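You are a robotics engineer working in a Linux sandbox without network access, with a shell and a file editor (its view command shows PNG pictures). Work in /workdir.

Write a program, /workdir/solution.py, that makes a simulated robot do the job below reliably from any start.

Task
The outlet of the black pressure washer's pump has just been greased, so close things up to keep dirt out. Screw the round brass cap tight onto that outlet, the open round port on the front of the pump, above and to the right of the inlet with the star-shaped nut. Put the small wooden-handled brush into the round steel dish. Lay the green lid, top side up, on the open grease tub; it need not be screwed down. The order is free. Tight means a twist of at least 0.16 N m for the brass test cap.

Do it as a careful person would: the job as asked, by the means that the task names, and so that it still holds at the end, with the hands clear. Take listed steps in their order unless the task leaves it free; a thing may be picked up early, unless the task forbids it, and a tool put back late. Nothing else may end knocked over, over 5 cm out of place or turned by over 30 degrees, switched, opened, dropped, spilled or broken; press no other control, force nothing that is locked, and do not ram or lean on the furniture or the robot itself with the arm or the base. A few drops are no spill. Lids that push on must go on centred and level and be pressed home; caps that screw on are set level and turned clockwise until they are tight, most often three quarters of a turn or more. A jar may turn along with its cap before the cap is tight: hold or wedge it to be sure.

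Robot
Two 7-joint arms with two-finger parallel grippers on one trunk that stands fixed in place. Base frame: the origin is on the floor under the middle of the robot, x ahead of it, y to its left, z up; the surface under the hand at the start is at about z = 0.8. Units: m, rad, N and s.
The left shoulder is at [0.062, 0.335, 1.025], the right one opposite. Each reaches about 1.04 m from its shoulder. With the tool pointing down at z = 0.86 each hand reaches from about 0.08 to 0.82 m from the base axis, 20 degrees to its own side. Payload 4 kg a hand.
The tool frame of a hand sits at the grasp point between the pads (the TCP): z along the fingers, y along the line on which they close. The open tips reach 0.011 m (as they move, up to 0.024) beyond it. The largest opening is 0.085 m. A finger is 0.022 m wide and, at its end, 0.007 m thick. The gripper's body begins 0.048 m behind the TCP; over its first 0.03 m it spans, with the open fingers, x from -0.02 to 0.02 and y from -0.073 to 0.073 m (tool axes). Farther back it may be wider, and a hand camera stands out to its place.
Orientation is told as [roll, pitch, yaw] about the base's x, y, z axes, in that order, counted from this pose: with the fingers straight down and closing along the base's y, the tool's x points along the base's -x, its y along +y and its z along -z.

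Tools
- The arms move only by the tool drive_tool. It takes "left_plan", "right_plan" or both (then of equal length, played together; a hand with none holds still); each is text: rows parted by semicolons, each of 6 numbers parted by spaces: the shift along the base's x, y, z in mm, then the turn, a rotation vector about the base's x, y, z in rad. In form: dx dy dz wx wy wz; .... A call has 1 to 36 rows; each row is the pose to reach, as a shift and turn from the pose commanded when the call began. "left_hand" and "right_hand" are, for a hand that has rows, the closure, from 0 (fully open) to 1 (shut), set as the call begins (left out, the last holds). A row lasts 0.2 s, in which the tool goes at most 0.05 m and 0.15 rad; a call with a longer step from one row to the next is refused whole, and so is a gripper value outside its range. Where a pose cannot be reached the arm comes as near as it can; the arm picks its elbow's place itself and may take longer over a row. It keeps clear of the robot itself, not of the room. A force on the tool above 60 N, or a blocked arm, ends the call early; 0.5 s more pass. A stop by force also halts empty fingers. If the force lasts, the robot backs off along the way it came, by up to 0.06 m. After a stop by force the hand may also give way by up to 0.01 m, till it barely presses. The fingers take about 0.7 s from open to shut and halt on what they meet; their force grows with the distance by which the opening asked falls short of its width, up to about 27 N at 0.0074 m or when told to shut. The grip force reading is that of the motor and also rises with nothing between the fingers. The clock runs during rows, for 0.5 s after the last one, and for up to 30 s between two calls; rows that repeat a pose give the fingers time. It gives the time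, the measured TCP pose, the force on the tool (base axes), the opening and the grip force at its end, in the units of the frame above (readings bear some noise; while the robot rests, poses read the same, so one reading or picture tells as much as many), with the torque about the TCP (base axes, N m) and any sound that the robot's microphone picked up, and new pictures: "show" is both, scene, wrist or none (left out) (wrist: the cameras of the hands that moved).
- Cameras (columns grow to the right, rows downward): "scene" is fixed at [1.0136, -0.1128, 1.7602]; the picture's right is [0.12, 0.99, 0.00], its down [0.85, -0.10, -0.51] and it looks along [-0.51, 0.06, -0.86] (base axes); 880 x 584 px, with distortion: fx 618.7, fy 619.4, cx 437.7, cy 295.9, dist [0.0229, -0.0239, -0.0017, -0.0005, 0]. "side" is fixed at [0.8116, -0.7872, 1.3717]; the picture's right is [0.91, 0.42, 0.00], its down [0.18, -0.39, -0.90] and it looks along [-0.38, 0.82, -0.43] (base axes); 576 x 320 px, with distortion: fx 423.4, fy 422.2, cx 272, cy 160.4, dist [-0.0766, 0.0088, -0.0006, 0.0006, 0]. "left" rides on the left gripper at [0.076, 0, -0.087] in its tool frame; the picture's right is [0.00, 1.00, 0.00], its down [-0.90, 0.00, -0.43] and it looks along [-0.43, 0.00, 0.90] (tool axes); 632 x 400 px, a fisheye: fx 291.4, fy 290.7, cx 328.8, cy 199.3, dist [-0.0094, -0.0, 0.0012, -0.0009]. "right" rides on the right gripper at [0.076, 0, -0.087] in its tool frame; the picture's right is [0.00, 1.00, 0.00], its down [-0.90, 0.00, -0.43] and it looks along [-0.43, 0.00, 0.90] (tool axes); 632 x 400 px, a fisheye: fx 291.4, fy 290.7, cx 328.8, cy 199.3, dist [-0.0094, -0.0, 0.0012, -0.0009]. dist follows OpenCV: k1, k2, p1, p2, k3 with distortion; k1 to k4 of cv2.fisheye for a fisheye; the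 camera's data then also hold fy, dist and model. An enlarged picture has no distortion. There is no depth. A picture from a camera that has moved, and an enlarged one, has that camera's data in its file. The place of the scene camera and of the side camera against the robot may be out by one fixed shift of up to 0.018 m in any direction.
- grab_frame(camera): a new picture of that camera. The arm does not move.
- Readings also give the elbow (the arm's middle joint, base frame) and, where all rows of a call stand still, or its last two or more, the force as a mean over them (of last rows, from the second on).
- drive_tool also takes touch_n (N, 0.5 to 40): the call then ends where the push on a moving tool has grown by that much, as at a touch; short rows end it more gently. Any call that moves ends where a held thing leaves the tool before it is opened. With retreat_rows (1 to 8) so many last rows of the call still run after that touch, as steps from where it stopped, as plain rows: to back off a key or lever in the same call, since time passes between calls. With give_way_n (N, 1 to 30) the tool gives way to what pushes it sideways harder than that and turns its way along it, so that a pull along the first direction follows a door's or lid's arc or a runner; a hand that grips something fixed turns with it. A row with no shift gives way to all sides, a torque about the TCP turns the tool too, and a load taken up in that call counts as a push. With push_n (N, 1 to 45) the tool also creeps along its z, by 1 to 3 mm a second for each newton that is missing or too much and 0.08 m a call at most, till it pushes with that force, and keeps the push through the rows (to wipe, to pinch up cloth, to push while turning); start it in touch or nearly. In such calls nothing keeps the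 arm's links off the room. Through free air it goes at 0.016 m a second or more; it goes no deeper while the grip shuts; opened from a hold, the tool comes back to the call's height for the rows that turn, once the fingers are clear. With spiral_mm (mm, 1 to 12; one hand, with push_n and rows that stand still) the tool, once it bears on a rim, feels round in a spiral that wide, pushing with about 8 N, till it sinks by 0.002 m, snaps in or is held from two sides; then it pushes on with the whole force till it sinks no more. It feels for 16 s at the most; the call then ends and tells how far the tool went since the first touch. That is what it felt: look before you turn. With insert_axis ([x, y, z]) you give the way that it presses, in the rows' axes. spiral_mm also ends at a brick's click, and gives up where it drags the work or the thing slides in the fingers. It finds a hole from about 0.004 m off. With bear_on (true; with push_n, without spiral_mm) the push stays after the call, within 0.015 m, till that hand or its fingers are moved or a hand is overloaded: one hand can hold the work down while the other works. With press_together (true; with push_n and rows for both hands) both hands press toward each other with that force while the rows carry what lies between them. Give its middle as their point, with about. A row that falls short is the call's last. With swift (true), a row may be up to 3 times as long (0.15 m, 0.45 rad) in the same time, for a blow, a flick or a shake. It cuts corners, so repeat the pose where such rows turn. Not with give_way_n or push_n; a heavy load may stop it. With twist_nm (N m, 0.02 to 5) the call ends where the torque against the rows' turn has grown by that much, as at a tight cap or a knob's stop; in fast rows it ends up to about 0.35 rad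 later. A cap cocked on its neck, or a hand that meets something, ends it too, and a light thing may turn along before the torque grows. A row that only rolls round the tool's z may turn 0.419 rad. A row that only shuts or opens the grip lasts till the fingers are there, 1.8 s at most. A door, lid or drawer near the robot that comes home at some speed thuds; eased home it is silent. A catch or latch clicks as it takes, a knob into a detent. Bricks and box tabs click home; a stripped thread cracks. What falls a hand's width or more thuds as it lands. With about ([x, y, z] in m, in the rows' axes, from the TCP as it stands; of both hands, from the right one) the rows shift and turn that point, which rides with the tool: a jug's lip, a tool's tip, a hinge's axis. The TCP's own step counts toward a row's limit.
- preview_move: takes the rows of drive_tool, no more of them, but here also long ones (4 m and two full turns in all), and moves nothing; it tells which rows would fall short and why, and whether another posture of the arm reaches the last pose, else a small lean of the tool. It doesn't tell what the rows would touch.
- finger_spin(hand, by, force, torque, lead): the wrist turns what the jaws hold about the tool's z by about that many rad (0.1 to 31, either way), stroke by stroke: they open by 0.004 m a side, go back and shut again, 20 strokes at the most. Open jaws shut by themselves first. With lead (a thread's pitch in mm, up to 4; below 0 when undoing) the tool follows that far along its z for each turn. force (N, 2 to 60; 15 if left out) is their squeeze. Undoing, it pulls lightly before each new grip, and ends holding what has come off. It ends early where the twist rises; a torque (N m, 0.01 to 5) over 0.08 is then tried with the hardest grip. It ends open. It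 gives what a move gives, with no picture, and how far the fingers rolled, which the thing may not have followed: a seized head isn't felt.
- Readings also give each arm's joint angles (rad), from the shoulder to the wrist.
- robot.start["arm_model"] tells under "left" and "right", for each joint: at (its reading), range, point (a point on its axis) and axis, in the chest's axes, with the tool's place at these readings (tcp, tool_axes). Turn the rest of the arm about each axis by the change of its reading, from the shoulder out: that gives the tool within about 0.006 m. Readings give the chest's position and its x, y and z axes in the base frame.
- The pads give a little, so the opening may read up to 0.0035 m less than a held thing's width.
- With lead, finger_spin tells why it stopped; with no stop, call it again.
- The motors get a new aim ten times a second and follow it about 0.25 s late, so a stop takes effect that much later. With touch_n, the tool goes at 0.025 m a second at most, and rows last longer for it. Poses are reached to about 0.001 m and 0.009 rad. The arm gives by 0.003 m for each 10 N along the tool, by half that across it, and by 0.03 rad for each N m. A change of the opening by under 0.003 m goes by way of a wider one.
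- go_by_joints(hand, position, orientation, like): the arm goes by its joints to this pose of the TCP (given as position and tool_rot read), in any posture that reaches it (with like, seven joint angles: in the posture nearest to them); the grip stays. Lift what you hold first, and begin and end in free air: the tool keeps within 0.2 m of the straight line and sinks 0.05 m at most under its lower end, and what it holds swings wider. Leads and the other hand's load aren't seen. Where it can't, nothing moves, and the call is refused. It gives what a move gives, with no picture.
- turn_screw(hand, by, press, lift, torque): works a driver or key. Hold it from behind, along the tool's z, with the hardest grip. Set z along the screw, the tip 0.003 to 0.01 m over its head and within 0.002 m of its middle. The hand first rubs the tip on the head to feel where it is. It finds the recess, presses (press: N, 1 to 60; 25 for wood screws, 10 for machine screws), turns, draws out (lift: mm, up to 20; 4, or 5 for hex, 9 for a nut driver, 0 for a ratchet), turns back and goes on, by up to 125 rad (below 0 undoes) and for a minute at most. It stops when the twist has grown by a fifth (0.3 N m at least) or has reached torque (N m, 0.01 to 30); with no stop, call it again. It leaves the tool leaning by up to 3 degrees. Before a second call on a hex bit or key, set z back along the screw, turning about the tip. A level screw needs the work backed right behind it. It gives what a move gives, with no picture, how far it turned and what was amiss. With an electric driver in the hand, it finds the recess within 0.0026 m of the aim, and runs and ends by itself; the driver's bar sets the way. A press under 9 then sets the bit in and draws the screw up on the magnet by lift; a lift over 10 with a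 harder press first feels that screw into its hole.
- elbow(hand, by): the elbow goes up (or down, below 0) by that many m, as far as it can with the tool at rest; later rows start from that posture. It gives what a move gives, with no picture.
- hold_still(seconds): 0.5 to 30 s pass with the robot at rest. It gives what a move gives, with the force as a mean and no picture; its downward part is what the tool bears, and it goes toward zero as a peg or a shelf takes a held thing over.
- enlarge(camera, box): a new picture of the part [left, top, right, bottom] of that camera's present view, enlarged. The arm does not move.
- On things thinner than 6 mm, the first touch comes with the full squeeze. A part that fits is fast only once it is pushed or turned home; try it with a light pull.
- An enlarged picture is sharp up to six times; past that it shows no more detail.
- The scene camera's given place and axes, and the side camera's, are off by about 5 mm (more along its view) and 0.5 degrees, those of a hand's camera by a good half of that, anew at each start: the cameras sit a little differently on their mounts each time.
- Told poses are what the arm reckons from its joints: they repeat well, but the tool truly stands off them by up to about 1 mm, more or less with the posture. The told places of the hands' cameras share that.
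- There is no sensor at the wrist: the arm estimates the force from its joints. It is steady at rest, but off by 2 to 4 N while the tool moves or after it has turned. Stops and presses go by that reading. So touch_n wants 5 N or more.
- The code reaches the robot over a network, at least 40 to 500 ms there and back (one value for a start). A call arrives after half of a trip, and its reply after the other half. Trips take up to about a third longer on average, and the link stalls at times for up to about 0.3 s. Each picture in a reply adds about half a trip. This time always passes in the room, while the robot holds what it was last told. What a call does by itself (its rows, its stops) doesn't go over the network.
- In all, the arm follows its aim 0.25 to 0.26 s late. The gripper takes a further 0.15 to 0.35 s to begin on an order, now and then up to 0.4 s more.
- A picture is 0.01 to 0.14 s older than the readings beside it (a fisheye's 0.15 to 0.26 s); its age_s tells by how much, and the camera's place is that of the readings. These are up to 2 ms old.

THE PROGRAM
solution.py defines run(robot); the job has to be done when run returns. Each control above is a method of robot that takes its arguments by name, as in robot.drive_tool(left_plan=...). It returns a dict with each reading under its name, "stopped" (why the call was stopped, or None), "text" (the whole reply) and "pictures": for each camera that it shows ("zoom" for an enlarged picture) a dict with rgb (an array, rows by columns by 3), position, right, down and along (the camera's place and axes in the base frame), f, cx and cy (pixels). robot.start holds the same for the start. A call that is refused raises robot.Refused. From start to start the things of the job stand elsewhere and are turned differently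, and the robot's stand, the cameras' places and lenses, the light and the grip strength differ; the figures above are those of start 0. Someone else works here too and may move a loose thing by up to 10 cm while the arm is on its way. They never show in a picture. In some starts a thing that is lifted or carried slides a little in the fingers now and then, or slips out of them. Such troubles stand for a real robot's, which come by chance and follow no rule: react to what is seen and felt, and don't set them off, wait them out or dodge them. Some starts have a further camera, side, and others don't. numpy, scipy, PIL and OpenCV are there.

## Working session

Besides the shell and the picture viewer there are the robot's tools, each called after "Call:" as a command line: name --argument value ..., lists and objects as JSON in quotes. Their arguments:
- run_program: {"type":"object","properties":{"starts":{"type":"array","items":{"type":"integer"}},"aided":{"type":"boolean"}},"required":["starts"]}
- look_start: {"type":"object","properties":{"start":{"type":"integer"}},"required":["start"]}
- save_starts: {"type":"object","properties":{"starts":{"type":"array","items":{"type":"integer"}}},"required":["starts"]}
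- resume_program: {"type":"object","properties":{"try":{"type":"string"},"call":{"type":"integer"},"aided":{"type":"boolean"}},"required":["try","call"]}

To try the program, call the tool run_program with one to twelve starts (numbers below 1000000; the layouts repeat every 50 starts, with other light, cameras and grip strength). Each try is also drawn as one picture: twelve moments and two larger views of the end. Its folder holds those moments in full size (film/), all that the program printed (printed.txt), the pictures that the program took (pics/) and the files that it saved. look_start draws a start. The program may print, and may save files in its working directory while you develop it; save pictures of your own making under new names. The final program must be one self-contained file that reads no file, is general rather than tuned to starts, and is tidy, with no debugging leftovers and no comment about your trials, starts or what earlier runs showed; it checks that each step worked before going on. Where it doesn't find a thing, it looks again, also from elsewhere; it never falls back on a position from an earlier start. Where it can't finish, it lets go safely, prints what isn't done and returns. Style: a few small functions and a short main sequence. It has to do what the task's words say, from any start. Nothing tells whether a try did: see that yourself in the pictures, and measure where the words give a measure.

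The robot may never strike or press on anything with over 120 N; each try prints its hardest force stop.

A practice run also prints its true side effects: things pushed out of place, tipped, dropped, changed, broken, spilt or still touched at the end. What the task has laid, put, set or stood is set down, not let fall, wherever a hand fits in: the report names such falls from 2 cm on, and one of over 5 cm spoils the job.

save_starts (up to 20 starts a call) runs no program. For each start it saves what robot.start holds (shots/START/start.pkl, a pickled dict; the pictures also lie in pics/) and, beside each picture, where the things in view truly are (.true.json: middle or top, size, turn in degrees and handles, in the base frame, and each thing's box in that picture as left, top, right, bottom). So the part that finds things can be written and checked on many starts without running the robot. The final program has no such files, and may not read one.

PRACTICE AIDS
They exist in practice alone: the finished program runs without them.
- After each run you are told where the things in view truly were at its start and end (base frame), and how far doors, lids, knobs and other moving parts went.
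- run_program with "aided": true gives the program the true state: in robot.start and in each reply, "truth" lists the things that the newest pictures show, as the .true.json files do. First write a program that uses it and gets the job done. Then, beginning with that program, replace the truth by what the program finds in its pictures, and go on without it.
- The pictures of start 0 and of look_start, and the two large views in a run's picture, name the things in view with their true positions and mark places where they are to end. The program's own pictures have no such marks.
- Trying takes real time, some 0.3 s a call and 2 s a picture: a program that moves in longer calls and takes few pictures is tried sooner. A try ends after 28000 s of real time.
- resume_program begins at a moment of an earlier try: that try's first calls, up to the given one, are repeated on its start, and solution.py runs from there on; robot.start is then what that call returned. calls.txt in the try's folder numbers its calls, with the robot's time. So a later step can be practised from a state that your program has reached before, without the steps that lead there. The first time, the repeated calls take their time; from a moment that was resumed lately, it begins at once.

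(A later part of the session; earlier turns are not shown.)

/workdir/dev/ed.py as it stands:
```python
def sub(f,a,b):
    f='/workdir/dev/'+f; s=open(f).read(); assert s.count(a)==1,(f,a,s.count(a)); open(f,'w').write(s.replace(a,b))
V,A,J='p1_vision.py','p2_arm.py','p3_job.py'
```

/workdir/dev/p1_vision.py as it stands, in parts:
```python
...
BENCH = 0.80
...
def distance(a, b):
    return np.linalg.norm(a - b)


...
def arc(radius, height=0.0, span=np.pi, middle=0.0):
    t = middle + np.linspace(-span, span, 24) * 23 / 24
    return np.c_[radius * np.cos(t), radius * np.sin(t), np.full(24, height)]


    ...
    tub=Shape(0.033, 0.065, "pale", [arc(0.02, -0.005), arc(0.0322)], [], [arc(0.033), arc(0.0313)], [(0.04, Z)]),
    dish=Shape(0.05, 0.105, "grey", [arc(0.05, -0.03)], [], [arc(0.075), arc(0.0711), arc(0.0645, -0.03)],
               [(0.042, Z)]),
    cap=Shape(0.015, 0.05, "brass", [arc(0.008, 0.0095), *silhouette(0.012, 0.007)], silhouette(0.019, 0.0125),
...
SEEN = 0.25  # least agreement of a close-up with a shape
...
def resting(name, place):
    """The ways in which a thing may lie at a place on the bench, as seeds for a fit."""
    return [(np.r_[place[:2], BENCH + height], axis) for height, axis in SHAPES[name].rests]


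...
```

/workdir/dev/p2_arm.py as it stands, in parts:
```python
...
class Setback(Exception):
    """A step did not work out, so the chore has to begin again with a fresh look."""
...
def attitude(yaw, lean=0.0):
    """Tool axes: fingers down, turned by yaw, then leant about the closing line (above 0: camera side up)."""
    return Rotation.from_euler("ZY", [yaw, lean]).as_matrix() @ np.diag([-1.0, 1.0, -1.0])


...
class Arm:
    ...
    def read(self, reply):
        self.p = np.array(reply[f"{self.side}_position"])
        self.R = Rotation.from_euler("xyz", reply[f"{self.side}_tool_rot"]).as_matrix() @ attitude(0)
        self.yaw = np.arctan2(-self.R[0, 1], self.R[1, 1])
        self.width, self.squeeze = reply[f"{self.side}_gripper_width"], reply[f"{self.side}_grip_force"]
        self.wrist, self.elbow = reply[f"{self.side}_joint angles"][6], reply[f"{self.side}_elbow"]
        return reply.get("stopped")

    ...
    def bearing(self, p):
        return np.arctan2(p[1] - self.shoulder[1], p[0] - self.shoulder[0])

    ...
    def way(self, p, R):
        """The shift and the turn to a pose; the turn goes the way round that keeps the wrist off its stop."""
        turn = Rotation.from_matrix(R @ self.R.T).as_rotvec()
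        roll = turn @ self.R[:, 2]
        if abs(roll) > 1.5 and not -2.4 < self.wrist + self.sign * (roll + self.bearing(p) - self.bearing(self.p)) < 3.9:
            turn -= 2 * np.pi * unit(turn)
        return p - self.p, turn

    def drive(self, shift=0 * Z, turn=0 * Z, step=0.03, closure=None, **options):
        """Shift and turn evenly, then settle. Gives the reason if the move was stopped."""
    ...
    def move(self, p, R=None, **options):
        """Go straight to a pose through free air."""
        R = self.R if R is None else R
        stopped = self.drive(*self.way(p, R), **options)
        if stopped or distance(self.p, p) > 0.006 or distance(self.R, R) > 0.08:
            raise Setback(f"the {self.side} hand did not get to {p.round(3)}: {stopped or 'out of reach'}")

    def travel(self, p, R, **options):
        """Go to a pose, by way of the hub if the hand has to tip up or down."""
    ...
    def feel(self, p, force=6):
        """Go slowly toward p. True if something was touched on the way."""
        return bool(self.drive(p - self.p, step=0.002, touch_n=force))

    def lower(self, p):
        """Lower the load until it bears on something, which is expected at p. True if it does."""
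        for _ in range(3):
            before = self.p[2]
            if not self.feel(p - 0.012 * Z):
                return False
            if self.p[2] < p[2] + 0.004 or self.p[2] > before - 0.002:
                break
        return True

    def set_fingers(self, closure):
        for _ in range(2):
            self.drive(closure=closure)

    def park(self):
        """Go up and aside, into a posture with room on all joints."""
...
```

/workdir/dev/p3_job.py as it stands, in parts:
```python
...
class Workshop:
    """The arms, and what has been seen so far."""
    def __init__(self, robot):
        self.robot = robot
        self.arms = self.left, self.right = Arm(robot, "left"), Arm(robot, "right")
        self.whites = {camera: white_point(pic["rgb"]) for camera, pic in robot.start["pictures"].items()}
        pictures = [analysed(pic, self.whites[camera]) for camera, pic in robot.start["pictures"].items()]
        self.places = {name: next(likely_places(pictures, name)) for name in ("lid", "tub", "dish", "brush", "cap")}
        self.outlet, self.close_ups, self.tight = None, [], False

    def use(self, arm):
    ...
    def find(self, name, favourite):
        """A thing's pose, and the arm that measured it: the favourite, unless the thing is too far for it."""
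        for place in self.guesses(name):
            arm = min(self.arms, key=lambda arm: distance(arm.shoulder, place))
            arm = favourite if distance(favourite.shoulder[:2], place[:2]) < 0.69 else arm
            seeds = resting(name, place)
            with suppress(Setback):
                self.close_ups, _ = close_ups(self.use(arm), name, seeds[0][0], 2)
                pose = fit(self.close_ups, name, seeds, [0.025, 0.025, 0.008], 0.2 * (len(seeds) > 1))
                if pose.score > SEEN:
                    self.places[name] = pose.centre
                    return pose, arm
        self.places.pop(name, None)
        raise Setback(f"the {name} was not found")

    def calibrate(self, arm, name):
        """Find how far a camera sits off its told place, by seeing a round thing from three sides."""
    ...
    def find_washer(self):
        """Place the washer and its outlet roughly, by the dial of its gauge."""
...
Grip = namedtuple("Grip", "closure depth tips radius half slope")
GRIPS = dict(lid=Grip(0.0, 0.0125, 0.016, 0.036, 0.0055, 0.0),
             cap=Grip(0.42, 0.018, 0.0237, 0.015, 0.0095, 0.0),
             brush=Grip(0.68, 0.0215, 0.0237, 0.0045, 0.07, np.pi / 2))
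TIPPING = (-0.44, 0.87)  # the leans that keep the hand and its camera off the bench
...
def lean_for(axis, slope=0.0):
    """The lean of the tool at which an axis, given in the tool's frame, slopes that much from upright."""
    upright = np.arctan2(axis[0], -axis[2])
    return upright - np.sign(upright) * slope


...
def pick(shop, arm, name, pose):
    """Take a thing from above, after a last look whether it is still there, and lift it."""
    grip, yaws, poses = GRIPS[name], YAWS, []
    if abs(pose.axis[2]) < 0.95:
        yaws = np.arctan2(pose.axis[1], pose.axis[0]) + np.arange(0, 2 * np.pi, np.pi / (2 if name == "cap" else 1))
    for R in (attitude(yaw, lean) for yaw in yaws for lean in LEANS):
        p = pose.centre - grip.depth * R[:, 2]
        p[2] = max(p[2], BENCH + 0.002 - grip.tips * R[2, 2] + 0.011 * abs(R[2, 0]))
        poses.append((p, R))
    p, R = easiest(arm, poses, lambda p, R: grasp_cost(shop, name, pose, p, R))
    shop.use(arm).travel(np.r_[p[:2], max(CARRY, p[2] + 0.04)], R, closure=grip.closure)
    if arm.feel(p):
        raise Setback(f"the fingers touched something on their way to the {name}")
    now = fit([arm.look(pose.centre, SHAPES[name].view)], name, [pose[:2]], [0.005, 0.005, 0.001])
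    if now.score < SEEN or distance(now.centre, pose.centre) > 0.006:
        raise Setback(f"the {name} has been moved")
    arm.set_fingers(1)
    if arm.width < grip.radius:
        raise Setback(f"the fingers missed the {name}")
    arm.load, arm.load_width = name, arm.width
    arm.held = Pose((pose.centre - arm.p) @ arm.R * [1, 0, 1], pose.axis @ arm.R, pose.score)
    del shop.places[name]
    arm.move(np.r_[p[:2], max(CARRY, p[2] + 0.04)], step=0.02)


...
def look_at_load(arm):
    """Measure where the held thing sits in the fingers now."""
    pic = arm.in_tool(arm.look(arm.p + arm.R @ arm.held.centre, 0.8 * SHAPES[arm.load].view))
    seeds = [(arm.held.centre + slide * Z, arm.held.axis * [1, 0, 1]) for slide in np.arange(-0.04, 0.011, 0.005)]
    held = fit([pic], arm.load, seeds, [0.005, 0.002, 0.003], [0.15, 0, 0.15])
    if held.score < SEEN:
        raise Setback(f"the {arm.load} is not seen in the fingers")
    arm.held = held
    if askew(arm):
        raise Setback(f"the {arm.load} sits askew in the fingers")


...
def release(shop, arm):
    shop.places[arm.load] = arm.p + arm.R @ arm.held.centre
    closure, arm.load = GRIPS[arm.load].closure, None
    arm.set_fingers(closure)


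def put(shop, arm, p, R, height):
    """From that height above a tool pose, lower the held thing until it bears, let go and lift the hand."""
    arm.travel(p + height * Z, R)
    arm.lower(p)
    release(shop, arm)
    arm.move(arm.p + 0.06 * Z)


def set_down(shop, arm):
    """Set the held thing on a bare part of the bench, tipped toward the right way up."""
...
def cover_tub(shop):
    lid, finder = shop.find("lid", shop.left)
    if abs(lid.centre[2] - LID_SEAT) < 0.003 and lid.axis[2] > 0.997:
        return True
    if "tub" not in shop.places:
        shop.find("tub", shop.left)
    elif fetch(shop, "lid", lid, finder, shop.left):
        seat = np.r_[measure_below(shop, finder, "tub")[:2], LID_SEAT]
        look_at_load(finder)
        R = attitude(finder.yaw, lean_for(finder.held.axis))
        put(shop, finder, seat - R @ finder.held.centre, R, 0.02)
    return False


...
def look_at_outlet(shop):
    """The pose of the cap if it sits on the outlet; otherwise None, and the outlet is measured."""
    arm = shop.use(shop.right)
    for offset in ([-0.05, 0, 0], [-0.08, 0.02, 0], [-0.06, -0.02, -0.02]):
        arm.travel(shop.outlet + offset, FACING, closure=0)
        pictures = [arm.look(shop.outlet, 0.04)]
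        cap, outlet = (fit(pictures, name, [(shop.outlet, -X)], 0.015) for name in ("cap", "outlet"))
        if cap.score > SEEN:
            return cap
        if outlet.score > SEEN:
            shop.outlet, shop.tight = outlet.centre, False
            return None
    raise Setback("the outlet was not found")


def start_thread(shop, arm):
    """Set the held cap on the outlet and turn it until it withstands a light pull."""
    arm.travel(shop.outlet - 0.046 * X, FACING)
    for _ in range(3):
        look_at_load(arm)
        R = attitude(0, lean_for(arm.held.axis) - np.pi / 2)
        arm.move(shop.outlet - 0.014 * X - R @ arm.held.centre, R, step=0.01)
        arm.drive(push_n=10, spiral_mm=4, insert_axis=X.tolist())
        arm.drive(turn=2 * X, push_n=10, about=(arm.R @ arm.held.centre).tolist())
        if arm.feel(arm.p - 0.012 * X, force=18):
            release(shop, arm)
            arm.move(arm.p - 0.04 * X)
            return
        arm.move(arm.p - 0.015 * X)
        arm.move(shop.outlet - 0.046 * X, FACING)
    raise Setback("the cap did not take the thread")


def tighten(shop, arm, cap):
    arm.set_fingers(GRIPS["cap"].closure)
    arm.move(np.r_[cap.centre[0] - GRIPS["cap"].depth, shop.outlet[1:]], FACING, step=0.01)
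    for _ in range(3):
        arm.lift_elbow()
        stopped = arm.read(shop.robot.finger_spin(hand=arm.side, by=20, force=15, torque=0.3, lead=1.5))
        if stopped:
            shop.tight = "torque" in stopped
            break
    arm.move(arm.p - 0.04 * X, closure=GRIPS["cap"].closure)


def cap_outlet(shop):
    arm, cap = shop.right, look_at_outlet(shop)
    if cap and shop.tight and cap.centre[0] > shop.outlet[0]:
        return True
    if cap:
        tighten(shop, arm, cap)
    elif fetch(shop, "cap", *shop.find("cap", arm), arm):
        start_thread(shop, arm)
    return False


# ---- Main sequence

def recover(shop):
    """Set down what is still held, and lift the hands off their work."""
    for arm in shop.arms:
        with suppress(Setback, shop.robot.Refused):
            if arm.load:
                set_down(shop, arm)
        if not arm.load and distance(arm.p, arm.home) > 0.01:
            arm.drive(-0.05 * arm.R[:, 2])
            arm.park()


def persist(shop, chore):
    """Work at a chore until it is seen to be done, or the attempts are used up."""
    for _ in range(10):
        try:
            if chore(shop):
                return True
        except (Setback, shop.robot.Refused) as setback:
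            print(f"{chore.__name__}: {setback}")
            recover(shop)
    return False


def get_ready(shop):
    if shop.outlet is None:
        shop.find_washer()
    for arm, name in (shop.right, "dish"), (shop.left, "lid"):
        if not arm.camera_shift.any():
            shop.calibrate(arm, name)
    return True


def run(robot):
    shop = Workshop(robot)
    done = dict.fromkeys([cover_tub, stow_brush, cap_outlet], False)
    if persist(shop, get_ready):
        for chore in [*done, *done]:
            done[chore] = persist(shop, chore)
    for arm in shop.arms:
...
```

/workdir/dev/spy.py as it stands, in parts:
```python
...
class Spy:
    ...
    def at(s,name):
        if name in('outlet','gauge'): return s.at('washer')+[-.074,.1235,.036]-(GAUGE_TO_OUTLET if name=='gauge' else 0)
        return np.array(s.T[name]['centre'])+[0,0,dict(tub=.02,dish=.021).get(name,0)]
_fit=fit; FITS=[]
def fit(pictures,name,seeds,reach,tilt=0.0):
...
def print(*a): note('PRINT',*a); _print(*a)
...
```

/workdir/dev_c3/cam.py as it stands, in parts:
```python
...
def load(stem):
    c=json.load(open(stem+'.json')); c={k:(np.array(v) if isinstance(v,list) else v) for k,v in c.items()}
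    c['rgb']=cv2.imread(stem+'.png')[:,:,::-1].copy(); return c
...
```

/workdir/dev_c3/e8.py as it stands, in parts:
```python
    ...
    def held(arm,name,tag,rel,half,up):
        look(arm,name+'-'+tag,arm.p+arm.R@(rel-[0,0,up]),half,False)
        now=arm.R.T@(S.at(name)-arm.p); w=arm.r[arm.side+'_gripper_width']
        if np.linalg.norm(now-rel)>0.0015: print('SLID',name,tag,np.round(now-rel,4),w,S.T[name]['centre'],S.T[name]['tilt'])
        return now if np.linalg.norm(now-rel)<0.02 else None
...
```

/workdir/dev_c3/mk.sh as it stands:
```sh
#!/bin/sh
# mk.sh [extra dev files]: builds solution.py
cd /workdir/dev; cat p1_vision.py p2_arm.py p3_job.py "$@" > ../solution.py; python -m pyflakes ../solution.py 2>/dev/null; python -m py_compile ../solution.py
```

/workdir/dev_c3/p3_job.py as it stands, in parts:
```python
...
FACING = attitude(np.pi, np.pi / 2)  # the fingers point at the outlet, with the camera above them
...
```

```bash
cd /workdir; cat > dev/t20.py <<'E'
import pickle,sys,glob,numpy as np
from scipy.spatial.transform import Rotation as Rot
np.set_printoptions(precision=2,suppress=True,linewidth=200)
for run in sorted(glob.glob(sys.argv[1])):
    try: L=pickle.load(open(run+'/log.pkl','rb')); F=pickle.load(open(run+'/fits.pkl','rb'))
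    except Exception as e: continue
    for i,f in enumerate(F):
        if f['who']=='look_at_load' and f['name']=='lid' and F[i-1]['name']=='tub':
            tub=F[i-1]['pose'][0]; held=f['pose'][0]
            te=(tub-F[i-1]['truth'])*1000; le=(f['P']+f['R']@held-f['truth'])*1000
            print(run,'tub err',te,'lid err',le,'rel',(te-le)[:2],'tool',((te-le)*[1,1,0])@f['R'],'held',held*1000,f['pose'][1])
            for e in L[f['n']+1:f['n']+7]:
                if 'left_position' not in e: continue
                p=np.array(e['left_position']); R=Rot.from_euler('xyz',e['left_tool_rot']).as_matrix()@np.diag([-1,1,-1])
                c=p+R@held
                print('   ',e['n'],e['tag'][10:],'off',(c-tub)[:2]*1000,'z %.4f'%c[2],'tilt %.1f'%np.degrees(np.arccos((R@f['pose'][1])[2])),e['left_wrist_force'],bool(e.get('stopped')))
E
python dev/t20.py 'runs/01[6789]*'
```

```text
runs/019_start22 tub err [-0.41 -1.37  0.91] lid err [-0.05 -0.18 -0.56] rel [-0.37 -1.19] tool [ 1.24  0.05 -0.  ] held [-1.17 -0.15 13.66] [ 0.  0. -1.]
    38 put/travel/skirt/move off [-0.42 -0.14] z 0.8587 tilt 0.2 [0.2, -1.2, -0.8] False
    39 put/lower/feel off [-0.3   0.38] z 0.8385 tilt 0.2 [1.2, 0.6, 1.6] True
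    40 put/release/set_fingers off [-0.3   0.38] z 0.8386 tilt 0.2 [1.8, 0.3, -0.2] False
    41 put/release/set_fingers off [-0.3   0.38] z 0.8385 tilt 0.2 [2.0, 0.3, -0.4] False
    42 put/move off [0.2  0.18] z 0.8986 tilt 0.2 [2.2, -1.4, 0.4] False
    43 find/close_ups/travel/skirt/move off [-0.22  1.24] z 0.8755 tilt 0.3 [2.1, -1.1, -0.5] False
runs/019_start3 tub err [-0.41 -1.07  0.13] lid err [ 0.04  0.52 -0.67] rel [-0.45 -1.59] tool [1.42 0.85 0.  ] held [-0.87  0.71 13.06] [ 0.01  0.   -1.  ]
    38 put/travel/skirt/move off [-0.13 -0.3 ] z 0.8590 tilt 0.3 [-0.9, 0.3, -1.1] False
    39 put/lower/feel off [ 0.29 -0.09] z 0.8384 tilt 0.2 [-0.9, 0.9, 1.4] True
    40 put/release/set_fingers off [ 0.29 -0.19] z 0.8384 tilt 0.2 [0.2, 0.1, 1.5] False
    41 put/release/set_fingers off [ 0.29 -0.09] z 0.8384 tilt 0.2 [0.6, -0.1, 1.2] False
    42 put/move off [-0.31  0.21] z 0.8983 tilt 0.2 [0.3, 0.2, 0.5] False
    43 find/close_ups/travel/skirt/move off [-0.23  1.43] z 0.8767 tilt 0.7 [0.8, -0.5, 0.4] False
runs/019_start33 tub err [ 0.72 -1.55  0.57] lid err [ 0.7  -0.78 -0.25] rel [ 0.02 -0.77] tool [ 0.74 -0.22  0.  ] held [-0.1  -1.32 12.75] [ 0.01  0.   -1.  ]
    38 put/travel/skirt/move off [ 0.63 -0.61] z 0.8590 tilt 0.1 [0.8, 0.2, -0.1] False
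    39 put/lower/feel off [ 0.49 -0.17] z 0.8452 tilt 0.3 [-1.4, 0.0, 1.2] True
    40 put/lower/feel off [-0.3   0.26] z 0.8387 tilt 0.4 [-0.8, 0.2, 1.9] True
    41 put/release/set_fingers off [-0.21  0.23] z 0.8386 tilt 0.3 [-0.8, 0.0, 0.7] False
    42 put/release/set_fingers off [-0.21  0.23] z 0.8387 tilt 0.3 [-0.9, 0.4, 0.7] False
    43 put/move off [-0.15 -0.04] z 0.8988 tilt 0.4 [-0.1, -0.4, -0.7] False
runs/019_start7 tub err [ 0.18 -1.79  0.79] lid err [ 0.6  -1.41 -0.34] rel [-0.42 -0.38] tool [0.38 0.42 0.  ] held [-1.02  0.17 13.34] [-0.  0. -1.]
    48 put/travel/skirt/move off [-0.18 -0.52] z 0.8582 tilt 0.3 [0.8, 0.2, 0.6] False
    49 put/lower/feel off [ 1.12 -0.12] z 0.8451 tilt 0.3 [-0.3, 0.5, 0.1] True
    50 put/lower/feel off [ 1.02 -0.52] z 0.8451 tilt 0.3 [0.4, 0.2, 0.8] True
    51 put/release/set_fingers off [ 1.18 -0.82] z 0.8451 tilt 0.2 [0.4, -0.5, 0.4] False
    52 put/release/set_fingers off [ 1.18 -0.82] z 0.8451 tilt 0.2 [0.4, -0.4, 0.5] False
    53 put/move off [ 0.58 -0.62] z 0.9051 tilt 0.2 [-0.9, -1.0, 0.5] False
runs/019_start7 tub err [ 0.16 -1.48  1.1 ] lid err [ 0.64 -1.29 -0.78] rel [-0.48 -0.18] tool [0.47 0.21 0.  ] held [-0.18 -0.49 13.38] [-0.  0. -1.]
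    85 put/travel/skirt/move off [ 0.02 -0.64] z 0.8584 tilt 0.1 [0.2, 0.2, -1.1] False
    86 put/lower/feel off [-0.14 -0.69] z 0.8446 tilt 0.2 [0.5, -0.6, 1.2] True
    87 put/lower/feel off [-0.02 -0.71] z 0.8442 tilt 0.2 [-0.4, 0.8, -0.9] True
    88 put/release/set_fingers off [-0.12 -0.71] z 0.8443 tilt 0.2 [-0.4, 0.8, -0.9] False
    89 put/release/set_fingers off [-0.02 -0.71] z 0.8443 tilt 0.2 [-0.4, 0.8, -0.8] False
    90 put/move off [-0.32 -0.11] z 0.9045 tilt 0.2 [-0.6, 0.8, -0.7] False
```

```bash
cd /workdir/dev; mkdir -p ../dev_c4; cp p?_*.py spy.py ../dev_c4/; cat > e1.py <<'E'
from ed import *
sub(V,'''[arc(0.075), arc(0.0711), arc(0.0645, -0.03)],
               [(0.042, Z)]),''','''[arc(0.075), arc(0.0711), arc(0.0645, -0.03)],
               [(0.04, Z)]),''')
sub(A,'''        if abs(roll) > 1.5 and not -2.4 < self.wrist + self.sign * (roll + self.bearing(p) - self.bearing(self.p)) < 3.9:
''','''        wrist = self.wrist + self.sign * (roll + self.bearing(p) - self.bearing(self.p))
        if abs(roll) > 1.5 and not -2.4 < wrist < 3.9:
''')
sub(A,'''        stopped = self.drive(*self.way(p, R), **options)
        if stopped or''','''        stopped = self.drive(*self.way(p, R), **options)
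        if not stopped and distance(self.p, p) > 0.002:
            stopped = self.drive(*self.way(p, R), **options)
        if stopped or''')
sub(A,'''        """Go slowly toward p. True if something was touched on the way."""
        return bool(self.drive(p - self.p, step=0.002, touch_n=force))

    def lower(self, p):
        """Lower the load until it bears on something, which is expected at p. True if it does."""
        for _ in range(3):
            before = self.p[2]
            if not self.feel(p - 0.012 * Z):
                return False
            if self.p[2] < p[2] + 0.004 or self.p[2] > before - 0.002:
                break
        return True
''','''        """Go slowly toward p. True if something stopped the hand well before it."""
        return self.drive(p - self.p, step=0.002, touch_n=force) and distance(self.p, p) > 0.003

    def lower(self, p):
        """Lower the load until it bears on something, which is expected at p."""
        for _ in range(3):
            before = self.p[2]
            if not self.feel(p - 0.012 * Z) or self.p[2] < p[2] + 0.004 or self.p[2] > before - 0.002:
                break

    def press_in(self, direction, force):
        """Press the load on, feeling round in a spiral if it bears on a rim."""
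        self.drive(push_n=force, spiral_mm=4, insert_axis=direction.tolist())
''')
sub(J,'''        self.outlet, self.close_ups, self.tight = None, [], False
''','''        self.outlet, self.close_ups, self.tight, self.upset = None, [], False, False
''')
sub(J,'''                pose = fit(self.close_ups, name, seeds, [0.025, 0.025, 0.008], 0.2 * (len(seeds) > 1))
''','''                for reach in (0.025, 0.004):
                    pose = fit(self.close_ups, name, seeds, [reach, reach, 0.006], 0.2 * (len(seeds) > 1))
                    seeds = resting(name, pose.centre)
''')
sub(J,'''cap=Grip(0.42, 0.018,''','''cap=Grip(0.42, 0.017,''')
sub(J,'''brush=Grip(0.68, 0.0215,''','''brush=Grip(0.68, 0.018,''')
sub(J,'''p[2] = max(p[2], BENCH + 0.002 - grip''','''p[2] = max(p[2], BENCH + 0.001 - grip''')
sub(J,'''    if arm.width < grip.radius:
        raise''','''    if arm.width < grip.radius:
        arm.set_fingers(grip.closure)
        raise''')
sub(J,'''[0.005, 0.002, 0.003], [0.15, 0, 0.15])''','''[0.002, 0.0015, 0.003], [0.15, 0, 0.15])''')
sub(J,'''def put(shop, arm, p, R, height):
    """From that height above a tool pose, lower the held thing until it bears, let go and lift the hand."""
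    arm.travel(p + height * Z, R)
    arm.lower(p)
    release(shop, arm)
    arm.move(arm.p + 0.06 * Z)
''','''def put(shop, arm, p, R, height, snug=False):
    """From that height above a tool pose, lower the held thing until it bears, let go and lift the hand."""
    arm.travel(p + height * Z, R)
    arm.lower(p)
    if snug and arm.p[2] > p[2] + 0.003:
        arm.press_in(-Z, 6)
    release(shop, arm)
    arm.move(arm.p + 0.06 * Z)
''')
sub(J,'''R, 0.02)
    return False''','''R, 0.02, snug=True)
    return False''')
sub(J,'''        cap, outlet = (fit(pictures, name, [(shop.outlet, -X)], 0.015) for name in ("cap", "outlet"))
        if cap.score > SEEN:
            return cap
        if outlet.score > SEEN:
''','''        cap = fit(pictures, "cap", [(shop.outlet, -X)], [0.006, 0.002, 0.002])
        if cap.score > SEEN:
            return cap
        outlet = fit(pictures, "outlet", [(shop.outlet, -X)], 0.012)
        if outlet.score > SEEN:
''')
a=open(J).read()
i=a.index('def start_thread'); j=a.index('def tighten')
a=a[:i]+'''def start_thread(shop, arm):
    """Set the held cap on the outlet, turn it and let go if it withstands a light pull."""
    arm.travel(shop.outlet - 0.046 * X, FACING)
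    look_at_load(arm)
    R = attitude(0, lean_for(arm.held.axis) - np.pi / 2)
    arm.move(shop.outlet - 0.014 * X - R @ arm.held.centre, R, step=0.01)
    arm.press_in(X, 10)
    arm.drive(turn=2 * X, push_n=10, about=(arm.R @ arm.held.centre).tolist())
    if not arm.feel(arm.p - 0.015 * X, force=18):
        arm.move(arm.p - 0.015 * X)
        raise Setback("the cap did not take the thread")
    release(shop, arm)
    arm.move(arm.p - 0.04 * X)


'''+a[j:]
i=a.index('# ---- Main sequence')
a=a[:i]+'''# ---- Main sequence

def clear_hands(shop):
    """Set down what is still held, and take the hands away from their work."""
    for arm in shop.arms:
        if arm.load:
            set_down(shop, arm)
        elif distance(arm.p, arm.home) > 0.01:
            arm.drive(-0.05 * arm.R[:, 2])
        arm.park()
    shop.upset = False
    return True


def persist(shop, chore):
    """Work at a chore until it is seen to be done, or the attempts are used up."""
    for _ in range(10):
        try:
            if shop.upset:
                clear_hands(shop)
            if chore(shop):
                return True
        except (Setback, shop.robot.Refused) as setback:
            print(f"Trying again: {setback}")
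            shop.upset = True
    return False


def get_ready(shop):
    if shop.outlet is None:
        shop.find_washer()
    for arm, name in (shop.right, "dish"), (shop.left, "lid"):
        if not arm.camera_shift.any():
            shop.calibrate(arm, name)
    return True


def run(robot):
    shop = Workshop(robot)
    chores = {"lid on the tub": cover_tub, "brush in the dish": stow_brush, "cap tight on the outlet": cap_outlet}
    done = dict.fromkeys(chores, False)
    if persist(shop, get_ready):
        for goal in [*chores, *chores]:  # the second round checks that each result still holds
            done[goal] = persist(shop, chores[goal])
    done["hands clear"] = persist(shop, clear_hands)
    undone = [goal for goal in done if not done[goal]]
    print(f"Not done: {', '.join(undone)}." if undone else "All done.")
'''
open(J,'w').write(a)
sub(J,'''    if cap and shop.tight and cap.centre[0] > shop.outlet[0]:''','''    if cap and shop.tight and cap.centre[0] > shop.outlet[0] - 0.002:''')
sub('spy.py',"dict(tub=.02,dish=.021)","dict(tub=.02,dish=.019)")
E
python e1.py && ./mk.sh spy.py && grep -n "def tighten" -A14 p3_job.py
```

```text
319:def tighten(shop, arm, cap):
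320-    arm.set_fingers(GRIPS["cap"].closure)
321-    arm.move(np.r_[cap.centre[0] - GRIPS["cap"].depth, shop.outlet[1:]], FACING, step=0.01)
322-    for _ in range(3):
323-        arm.lift_elbow()
324-        stopped = arm.read(shop.robot.finger_spin(hand=arm.side, by=20, force=15, torque=0.3, lead=1.5))
325-        if stopped:
326-            shop.tight = "torque" in stopped
327-            break
328-    arm.move(arm.p - 0.04 * X, closure=GRIPS["cap"].closure)
329-
330-
331-def cap_outlet(shop):
332-    arm, cap = shop.right, look_at_outlet(shop)
333-    if cap and shop.tight and cap.centre[0] > shop.outlet[0] - 0.002:
```

Call:
run_program --starts '[7,33,1,8]' --aided true

```text
start 7: the program ran to its end; ended at 437 s after 127 calls; force stops 0; side effects: none; picture: runs/020_start7/film.png
truly, at the start (base frame, m): small grease brush middle [0.636, -0.185, 0.804], turned 82.0 degrees; parts dish top [0.452, -0.316, 0.814], turned 137.0 degrees; pressure washer middle [0.874, -0.175, 0.929], turned -90.0 degrees; lid of the grease tub middle [0.546, 0.238, 0.805], turned -1.0 degrees; tub of silicone grease middle [0.382, 0.073, 0.82], turned 82.0 degrees; steel parts dish middle [0.452, -0.316, 0.821], turned 137.0 degrees; brass test cap middle [0.52, -0.07, 0.809], turned -90.0 degrees
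truly, at the end (base frame, m): small grease brush middle [0.452, -0.324, 0.833], turned 90.0 degrees; parts dish top [0.452, -0.316, 0.814], turned 137.0 degrees; pressure washer middle [0.874, -0.175, 0.929], turned -90.0 degrees; lid of the grease tub middle [0.382, 0.073, 0.839], turned -3.0 degrees; tub of silicone grease middle [0.382, 0.073, 0.82], turned 82.0 degrees; steel parts dish middle [0.452, -0.316, 0.821], turned 137.0 degrees
truly, parts that move: washer switch turns from 0 (shut) to 90 (open) degrees: 0 at the start, 0 to 0 on the way, 0 at the end; washer hood turns from 0 (shut) to 100 (open) degrees: -0 at the start, -0 to -0 on the way, -0 at the end; upper middle drawer of the work bench slides from 0 (shut) to 360 (open) mm: 0 at the start, 0 to 0 on the way, 0 at the end; inlet swivel nut turns from 0 (shut) to 360 (open) degrees: -0 at the start, -0 to -0 on the way, -0 at the end; pressure knob turns from 0 (shut) to 270 (open) degrees: 0 at the start, 0 to 0 on the way, 0 at the end; upper right drawer of the work bench slides from 0 (shut) to 360 (open) mm: 0 at the start, 0 to 0 on the way, 0 at the end; lower middle drawer of the work bench slides from 0 (shut) to 360 (open) mm: 0 at the start, 0 to 0 on the way, 0 at the end; upper left drawer of the work bench slides from 0 (shut) to 360 (open) mm: 0 at the start, 0 to 0 on the way, 0 at the end
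All done.

start 33: the program ran to its end; ended at 412 s after 125 calls; force stops 0; side effects: none; picture: runs/020_start33/film.png
truly, at the start (base frame, m): small grease brush middle [0.586, -0.135, 0.804], turned 82.0 degrees; parts dish top [0.404, -0.388, 0.814], turned -162.0 degrees; pressure washer middle [0.824, -0.124, 0.929], turned -90.0 degrees; lid of the grease tub middle [0.453, 0.134, 0.805], turned -86.0 degrees; tub of silicone grease middle [0.676, 0.105, 0.82], turned 24.0 degrees; brass test cap middle [0.47, -0.02, 0.809], turned -90.0 degrees; steel parts dish middle [0.404, -0.388, 0.821], turned -162.0 degrees
truly, at the end (base frame, m): small grease brush middle [0.404, -0.397, 0.833], turned 89.0 degrees; parts dish top [0.404, -0.388, 0.814], turned -162.0 degrees; pressure washer middle [0.824, -0.124, 0.929], turned -90.0 degrees; lid of the grease tub middle [0.676, 0.105, 0.839], turned -86.0 degrees; tub of silicone grease middle [0.676, 0.105, 0.82], turned 24.0 degrees; steel parts dish middle [0.404, -0.388, 0.821], turned -162.0 degrees; hose nipple for the inlet middle [0.585, 0.23, 0.821], turned -90.0 degrees; cotton-tipped drying swab middle [0.65, -0.525, 0.804], turned -90.0 degrees; washer switch middle [0.734, -0.222, 0.929], turned to 0.0 degrees (shut 0.0, open 90.0); blue rag middle [0.691, 0.396, 0.804], its own corners [[0.555, 0.496, 0.803], [0.596, 0.26, 0.804], [0.829, 0.301, 0.803], [0.793, 0.53, 0.803]], 100% lying open
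truly, parts that move: washer switch turns from 0 (shut) to 90 (open) degrees: 0 at the start, 0 to 0 on the way, 0 at the end; washer hood turns from 0 (shut) to 100 (open) degrees: -0 at the start, -0 to -0 on the way, -0 at the end; pressure knob turns from 0 (shut) to 270 (open) degrees: 0 at the start, 0 to 0 on the way, 0 at the end; inlet swivel nut turns from 0 (shut) to 360 (open) degrees: -0 at the start, -0 to -0 on the way, 0 at the end; upper middle drawer of the work bench slides from 0 (shut) to 360 (open) mm: 0 at the start, 0 to 0 on the way, 0 at the end; upper right drawer of the work bench slides from 0 (shut) to 360 (open) mm: 0 at the start, 0 to 0 on the way, 0 at the end; lower right drawer of the work bench slides from 0 (shut) to 360 (open) mm: 0 at the start, 0 to 0 on the way, 0 at the end; motor fan turns from 0 (shut) to 360 (open) degrees: 0 at the start, 0 to 0 on the way, 0 at the end
All done.

start 1: the program ran to its end; ended at 652 s after 222 calls; force stops 0; side effects: none; picture: runs/020_start1/film.png
truly, at the start (base frame, m): small grease brush middle [0.536, -0.235, 0.804], turned 82.0 degrees; parts dish top [0.467, -0.459, 0.814], turned -32.0 degrees; pressure washer middle [0.774, -0.225, 0.929], turned -90.0 degrees; lid of the grease tub middle [0.313, 0.177, 0.805], turned -60.0 degrees; tub of silicone grease middle [0.449, 0.244, 0.82], turned -21.0 degrees; hose nipple for the inlet middle [0.535, 0.13, 0.821], turned -90.0 degrees; brass test cap middle [0.42, -0.12, 0.809], turned -90.0 degrees
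truly, at the end (base frame, m): small grease brush middle [0.465, -0.468, 0.833], turned 75.0 degrees; parts dish top [0.467, -0.459, 0.814], turned -32.0 degrees; pressure washer middle [0.774, -0.225, 0.929], turned -90.0 degrees; lid of the grease tub middle [0.451, 0.243, 0.839], turned -62.0 degrees; tub of silicone grease middle [0.451, 0.243, 0.82], turned -20.0 degrees; steel parts dish middle [0.467, -0.459, 0.821], turned -32.0 degrees; washer switch middle [0.684, -0.322, 0.929], turned to 0.0 degrees (shut 0.0, open 90.0); washer hood middle [0.76, -0.245, 1.023], turned to -0.0 degrees (shut 0.0, open 100.0); bent steel pick middle [0.617, -0.242, 0.805], turned 86.0 degrees; blue rag middle [0.642, 0.296, 0.804], its own corners [[0.505, 0.396, 0.803], [0.546, 0.16, 0.804], [0.779, 0.201, 0.803], [0.743, 0.43, 0.803]], 100% lying open; cotton-tipped drying swab middle [0.6, -0.625, 0.804], turned -90.0 degrees
truly, parts that move: washer switch turns from 0 (shut) to 90 (open) degrees: 0 at the start, 0 to 0 on the way, 0 at the end; washer hood turns from 0 (shut) to 100 (open) degrees: -0 at the start, -0 to -0 on the way, -0 at the end; pressure knob turns from 0 (shut) to 270 (open) degrees: 0 at the start, 0 to 0 on the way, 0 at the end; inlet swivel nut turns from 0 (shut) to 360 (open) degrees: -0 at the start, -0 to -0 on the way, 0 at the end; upper middle drawer of the work bench slides from 0 (shut) to 360 (open) mm: 0 at the start, 0 to 0 on the way, 0 at the end; release sleeve of the hose coupler slides from 0 (shut) to 5 (open) mm: -0 at the start, -0 to -0 on the way, -0 at the end; upper right drawer of the work bench slides from 0 (shut) to 360 (open) mm: 0 at the start, 0 to 0 on the way, 0 at the end; upper left drawer of the work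 bench slides from 0 (shut) to 360 (open) mm: 0 at the start, 0 to 0 on the way, 0 at the end
Trying again: the cap slipped out of the fingers
Trying again: the cap slipped out of the fingers
All done.

start 8: the program ran to its end; ended at 409 s after 128 calls; force stops 0; side effects: none; picture: runs/020_start8/film.png
truly, at the start (base frame, m): small grease brush middle [0.586, -0.235, 0.804], turned 82.0 degrees; parts dish top [0.365, -0.366, 0.814], turned 15.0 degrees; pressure washer middle [0.824, -0.224, 0.929], turned -90.0 degrees; lid of the grease tub middle [0.374, 0.261, 0.805], turned 107.0 degrees; tub of silicone grease middle [0.365, -0.207, 0.82], turned -25.0 degrees; steel parts dish middle [0.365, -0.366, 0.821], turned 15.0 degrees; pressure knob middle [0.816, -0.087, 1.031], turned to 0.0 degrees (shut 0.0, open 270.0); brass test cap middle [0.47, -0.12, 0.809], turned -90.0 degrees; hose nipple for the inlet middle [0.585, 0.13, 0.821], turned -90.0 degrees; inlet swivel nut middle [0.764, -0.069, 0.911], turned to -0.0 degrees (shut 0.0, open 360.0); inlet screen middle [0.764, -0.069, 0.911], turned -90.0 degrees; brass jetter middle [0.657, -0.069, 0.806], turned 28.0 degrees
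truly, at the end (base frame, m): small grease brush middle [0.364, -0.374, 0.833], turned 90.0 degrees; parts dish top [0.365, -0.366, 0.814], turned 15.0 degrees; pressure washer middle [0.824, -0.224, 0.929], turned -90.0 degrees; lid of the grease tub middle [0.366, -0.209, 0.839], turned 106.0 degrees; tub of silicone grease middle [0.366, -0.209, 0.82], turned -26.0 degrees; steel parts dish middle [0.365, -0.366, 0.821], turned 15.0 degrees; washer switch middle [0.734, -0.322, 0.929], turned to 0.0 degrees (shut 0.0, open 90.0)
truly, parts that move: pressure knob turns from 0 (shut) to 270 (open) degrees: 0 at the start, 0 to 0 on the way, 0 at the end; inlet swivel nut turns from 0 (shut) to 360 (open) degrees: -0 at the start, -0 to -0 on the way, 0 at the end; washer switch turns from 0 (shut) to 90 (open) degrees: 0 at the start, 0 to 0 on the way, 0 at the end; washer hood turns from 0 (shut) to 100 (open) degrees: -0 at the start, -0 to -0 on the way, -0 at the end; upper middle drawer of the work bench slides from 0 (shut) to 360 (open) mm: 0 at the start, 0 to 0 on the way, 0 at the end; upper right drawer of the work bench slides from 0 (shut) to 360 (open) mm: 0 at the start, 0 to 0 on the way, 0 at the end; lower middle drawer of the work bench slides from 0 (shut) to 360 (open) mm: 0 at the start, 0 to 0 on the way, 0 at the end; upper left drawer of the work bench slides from 0 (shut) to 360 (open) mm: 0 at the start, 0 to 0 on the way, 0 at the end
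All done.
```

```bash
cd /workdir; for s in 7 33; do echo == $s; cut -c1-170 runs/020_start$s/notes.txt; done; python - <<'E'
import pickle
for s in (7,33,1,8):
    L=pickle.load(open(f'runs/020_start{s}/log.pkl','rb'))
    for e in L:
        if e['call']=='finger_spin': print(s,e['n'],[l for l in e['text'].split('\n') if not l.startswith(('left','right_j','right_e','chest'))])
E
```

```text
== 7
  8 fit find_washer gauge 0.77 [0.8502, 0.0044, 1.0326] tilt 90.0 | err [-0.8, 2.4, 0.6] true tilt None
 16 fit calibrate dish 0.78 [0.4548, -0.3168, 0.841] tilt 0.0 | err [2.8, -0.8, 1.0] true tilt 0
 16 fit calibrate dish 0.73 [0.4531, -0.3182, 0.8424] tilt 0.0 | err [1.1, -2.2, 2.4] true tilt 0
 16 fit calibrate dish 0.74 [0.454, -0.3154, 0.843] tilt 0.0 | err [2.0, 0.6, 3.0] true tilt 0
 24 fit calibrate lid 0.84 [0.5454, 0.2348, 0.8057] tilt 0.0 | err [-0.6, -3.2, 0.7] true tilt 0
 24 fit calibrate lid 0.85 [0.5486, 0.2357, 0.806] tilt 0.0 | err [2.6, -2.3, 1.0] true tilt 0
 24 fit calibrate lid 0.87 [0.5447, 0.2371, 0.8053] tilt 0.0 | err [-1.3, -0.9, 0.3] true tilt 0
 28 fit find lid 0.83 [0.5465, 0.2366, 0.8055] tilt 0.1 | err [0.5, -1.4, 0.5] true tilt 0
 28 fit find lid 0.83 [0.5465, 0.2366, 0.8056] tilt 0.1 | err [0.5, -1.4, 0.6] true tilt 0
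 31 fit pick lid 0.83 [0.5466, 0.2363, 0.8058] tilt 0.1 | err [0.6, -1.7, 0.8] true tilt 0
 36 fit measure_below tub 0.81 [0.3825, 0.071, 0.8411] tilt 0.0 | err [0.5, -2.0, 1.1] true tilt 0
 37 fit look_at_load lid 0.71 [0.401, 0.1412, 0.8698] tilt 0.2 | err [1.0, -0.8, -0.2] true tilt 0
 39 stop cover_tub/put/lower/feel: stopped in row 8 (left hand): the force on the tool changed by as much as was asked; the commanded pose now li
 40 stop cover_tub/put/lower/feel: stopped in row 3 (left hand): the force on the tool changed by as much as was asked; the commanded pose now li
 41 stop cover_tub/put/press_in: stopped in row 3 (left hand): it sank and bears again, or is held from two sides; the commanded pose is now th
 48 fit find lid 0.81 [0.3826, 0.0709, 0.8392] tilt 1.0 | err [0.6, -2.1, 0.2] true tilt 0
 48 fit find lid 0.81 [0.3826, 0.0709, 0.8392] tilt 1.1 | err [0.6, -2.1, 0.2] true tilt 0
 54 fit find brush 0.86 [0.6345, -0.2058, 0.8046] tilt 89.4 | err [1.5, -0.3, 0.8] true tilt 23
 54 fit find brush 0.86 [0.6345, -0.2058, 0.8047] tilt 89.7 | err [1.5, -0.4, 0.9] true tilt 23
 57 fit pick brush 0.80 [0.6338, -0.2053, 0.8059] tilt 89.7 | err [0.9, 0.2, 2.0] true tilt 23
 62 fit measure_below dish 0.76 [0.453, -0.3156, 0.8401] tilt 0.0 | err [1.0, 0.4, 0.1] true tilt 0
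 64 stop stow_brush/put/lower/feel: stopped in row 22 (right hand): the force on the tool changed by as much as was asked; the commanded pose now 
 71 fit find brush 0.83 [0.4535, -0.344, 0.8368] tilt 101.7 | err [1.5, 0.3, -0.4] true tilt 24
 71 fit find brush 0.83 [0.4535, -0.3439, 0.8368] tilt 101.8 | err [1.5, 0.4, -0.4] true tilt 24
 71 fit stow_brush dish 0.68 [0.4535, -0.3162, 0.8402] tilt 0.0 | err [1.5, -0.2, 0.2] true tilt 0
 74 fit look_at_outlet cap 0.01 [0.8108, -0.05, 0.9696] tilt 90.0 | err [290.8, 20.0, 160.6] true tilt 0
 74 fit look_at_outlet outlet 0.67 [0.8001, -0.052, 0.9649] tilt 90.0 | err [0.1, -0.5, -0.1] true tilt None
 80 fit find cap 0.67 [0.5213, -0.0697, 0.8091] tilt 2.3 | err [1.3, 0.3, 0.1] true tilt 0
 80 fit find cap 0.67 [0.5213, -0.0697, 0.8091] tilt 2.2 | err [1.3, 0.3, 0.1] true tilt 0
 83 fit pick cap 0.68 [0.5213, -0.0695, 0.8104] tilt 2.2 | err [1.3, 0.5, 1.4] true tilt 0
 89 fit look_at_load cap 0.62 [0.7717, -0.053, 0.9653] tilt 88.2 | err [1.7, -1.0, 1.3] true tilt 90
 91 stop cap_outlet/start_thread/press_in: stopped in row 3 (right hand): it sank and bears again, or is held from two sides; the commanded pose is now t
 93 stop cap_outlet/start_thread/feel: stopped in row 8 (right hand): the force on the tool changed by as much as was asked; the commanded pose now l
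 98 fit look_at_outlet cap 0.63 [0.8025, -0.0522, 0.9656] tilt 90.0 | err [1.5, -0.2, 0.6] true tilt 90
102 stop cap_outlet/tighten: the twist at the wrist rose to the torque asked for
105 fit look_at_outlet cap 0.59 [0.8058, -0.0522, 0.966] tilt 90.0 | err [2.8, -0.2, 1.0] true tilt 90
113 fit find lid 0.81 [0.3825, 0.071, 0.8392] tilt 1.0 | err [0.5, -2.0, 0.2] true tilt 0
113 fit find lid 0.81 [0.3825, 0.071, 0.8392] tilt 1.0 | err [0.5, -2.0, 0.2] true tilt 0
119 fit find brush 0.83 [0.4534, -0.3437, 0.8364] tilt 102.2 | err [1.4, 0.5, -1.0] true tilt 24
119 fit find brush 0.83 [0.4534, -0.3437, 0.8365] tilt 102.3 | err [1.4, 0.5, -0.9] true tilt 24
119 fit stow_brush dish 0.68 [0.4534, -0.3164, 0.8404] tilt 0.0 | err [1.4, -0.4, 0.4] true tilt 0
122 fit look_at_outlet cap 0.59 [0.8056, -0.0521, 0.9659] tilt 90.0 | err [2.6, -0.1, 0.9] true tilt 90
127 PRINT All done.
== 33
  8 fit find_washer gauge 0.86 [0.8157, 0.0536, 1.0311] tilt 90.0 | err [14.7, 0.6, -0.9] true tilt None
 16 fit calibrate dish 0.79 [0.404, -0.3916, 0.8334] tilt 0.0 | err [-0.0, -3.6, -6.6] true tilt 0
 16 fit calibrate dish 0.78 [0.4014, -0.3883, 0.8336] tilt 0.0 | err [-2.6, -0.3, -6.4] true tilt 0
 16 fit calibrate dish 0.73 [0.4069, -0.389, 0.8341] tilt 0.0 | err [2.9, -1.0, -5.9] true tilt 0
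 24 fit calibrate lid 0.88 [0.4515, 0.1323, 0.8034] tilt 0.0 | err [-1.5, -1.7, -1.6] true tilt 0
 24 fit calibrate lid 0.86 [0.4548, 0.1307, 0.8037] tilt 0.0 | err [1.8, -3.3, -1.3] true tilt 0
 24 fit calibrate lid 0.89 [0.4525, 0.1352, 0.8036] tilt 0.0 | err [-0.5, 1.2, -1.4] true tilt 0
 28 fit find lid 0.87 [0.4538, 0.1334, 0.8054] tilt 0.4 | err [0.8, -0.6, 0.4] true tilt 0
 28 fit find lid 0.87 [0.4538, 0.1334, 0.8055] tilt 0.5 | err [0.8, -0.6, 0.5] true tilt 0
 31 fit pick lid 0.82 [0.454, 0.1328, 0.8055] tilt 0.5 | err [1.0, -1.2, 0.5] true tilt 0
 36 fit measure_below tub 0.84 [0.6768, 0.1037, 0.8405] tilt 0.0 | err [0.8, -1.3, 0.5] true tilt 0
 37 fit look_at_load lid 0.77 [0.694, 0.1778, 0.8717] tilt 0.8 | err [1.0, -0.2, -0.3] true tilt 0
 39 stop cover_tub/put/lower/feel: stopped in row 14 (left hand): the force on the tool changed by as much as was asked; the commanded pose now l
 46 fit find lid 0.85 [0.6768, 0.1036, 0.8383] tilt 0.8 | err [0.8, -1.4, -0.7] true tilt 0
 46 fit find lid 0.85 [0.6768, 0.1036, 0.8384] tilt 0.7 | err [0.8, -1.4, -0.6] true tilt 0
 52 fit find brush 0.89 [0.5838, -0.1558, 0.8055] tilt 89.6 | err [0.9, -0.4, 1.6] true tilt 23
 52 fit find brush 0.89 [0.5838, -0.1558, 0.8055] tilt 89.6 | err [0.9, -0.3, 1.7] true tilt 23
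 55 fit pick brush 0.84 [0.5835, -0.1552, 0.8055] tilt 89.6 | err [0.6, 0.2, 1.6] true tilt 23
 60 fit measure_below dish 0.73 [0.4035, -0.3872, 0.8397] tilt 0.0 | err [-0.5, 0.8, -0.3] true tilt 0
 62 stop stow_brush/put/lower/feel: stopped in row 21 (right hand): the force on the tool changed by as much as was asked; the commanded pose now 
 69 fit find brush 0.81 [0.4036, -0.4164, 0.8381] tilt 102.4 | err [-0.2, 0.8, 0.7] true tilt 27
 69 fit find brush 0.81 [0.4036, -0.4164, 0.8381] tilt 102.4 | err [-0.2, 0.9, 0.7] true tilt 27
 69 fit stow_brush dish 0.71 [0.404, -0.3877, 0.8406] tilt 0.0 | err [-0.0, 0.3, 0.6] true tilt 0
 72 fit look_at_outlet cap 0.01 [0.7721, -0.0022, 0.9681] tilt 90.0 | err [302.1, 17.8, 159.1] true tilt 0
 72 fit look_at_outlet outlet 0.73 [0.7497, -0.0008, 0.9651] tilt 90.0 | err [-0.3, -0.3, 0.1] true tilt None
 78 fit find cap 0.66 [0.4708, -0.0203, 0.8099] tilt 1.6 | err [0.8, -0.3, 0.9] true tilt 0
 78 fit find cap 0.66 [0.4708, -0.0203, 0.8099] tilt 1.6 | err [0.8, -0.3, 0.9] true tilt 0
 81 fit pick cap 0.66 [0.4703, -0.0196, 0.8104] tilt 1.6 | err [0.3, 0.4, 1.4] true tilt 0
 87 fit look_at_load cap 0.67 [0.7218, -0.0014, 0.9664] tilt 88.7 | err [0.8, 0.6, 0.4] true tilt 90
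 91 stop cap_outlet/start_thread/feel: stopped in row 7 (right hand): the force on the tool changed by as much as was asked; the commanded pose now l
 96 fit look_at_outlet cap 0.62 [0.7508, -0.0006, 0.965] tilt 90.0 | err [-0.2, 1.4, -0.0] true tilt 90
100 stop cap_outlet/tighten: the twist at the wrist rose to the torque asked for
103 fit look_at_outlet cap 0.59 [0.7537, -0.0005, 0.9651] tilt 90.0 | err [0.7, 1.5, 0.1] true tilt 90
111 fit find lid 0.86 [0.6766, 0.1038, 0.8385] tilt 0.5 | err [0.6, -1.2, -0.5] true tilt 0
111 fit find lid 0.86 [0.6766, 0.1038, 0.8385] tilt 0.6 | err [0.6, -1.2, -0.5] true tilt 0
117 fit find brush 0.83 [0.4039, -0.4164, 0.8384] tilt 102.8 | err [0.1, 0.8, 0.8] true tilt 27
117 fit find brush 0.83 [0.4039, -0.4164, 0.8384] tilt 102.8 | err [0.0, 0.8, 0.8] true tilt 27
117 fit stow_brush dish 0.69 [0.4041, -0.3879, 0.8408] tilt 0.0 | err [0.1, 0.1, 0.8] true tilt 0
120 fit look_at_outlet cap 0.58 [0.7538, -0.0006, 0.9652] tilt 90.0 | err [0.8, 1.4, 0.2] true tilt 90
125 PRINT All done.
7 102 ['time_s: 363.8', 'right_position: [0.7868, -0.0512, 0.9658]', 'right_tool_rot: [1.564, -0.269, -1.573]', 'right_wrist_force: [-0.4, 1.5, 0.0]', 'right_mean force: [0.06, 1.71, -0.06]', 'right_moment: [-0.04, -0.18, -0.54]', 'right_gripper_width: 0.0452', 'right_grip_force: 0.0', 'fingers rolled: 10.35', 'strokes: 6', 'stopped: the twist at the wrist rose to the torque asked for']
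33 100 ['time_s: 344.5', 'right_position: [0.7346, -0.0007, 0.9643]', 'right_tool_rot: [1.571, -0.482, -1.574]', 'right_wrist_force: [-0.3, 1.1, -0.1]', 'right_mean force: [-0.54, 1.17, -0.09]', 'right_moment: [0.08, -0.08, 0.17]', 'right_gripper_width: 0.0445', 'right_grip_force: 0.1', 'fingers rolled: 10.332', 'strokes: 6', 'stopped: the twist at the wrist rose to the torque asked for']
1 197 ['time_s: 586.0', 'right_position: [0.6857, -0.1005, 0.9637]', 'right_tool_rot: [1.58, -0.55, -1.594]', 'right_wrist_force: [1.3, -0.1, -2.1]', 'right_mean force: [1.22, -0.25, -1.49]', 'right_moment: [0.28, -0.31, -0.1]', 'right_gripper_width: 0.0447', 'right_grip_force: 0.0', 'fingers rolled: 11.24', 'strokes: 6', 'stopped: the twist at the wrist rose to the torque asked for']
8 103 ['time_s: 343.9', 'right_position: [0.7354, -0.1014, 0.9635]', 'right_tool_rot: [1.56, -0.447, -1.566]', 'right_wrist_force: [2.0, 1.1, -1.2]', 'right_mean force: [1.08, 0.85, -2.07]', 'right_moment: [0.05, -0.39, -0.21]', 'right_gripper_width: 0.0445', 'right_grip_force: 0.1', 'fingers rolled: 10.35', 'strokes: 6', 'stopped: the twist at the wrist rose to the torque asked for']
```

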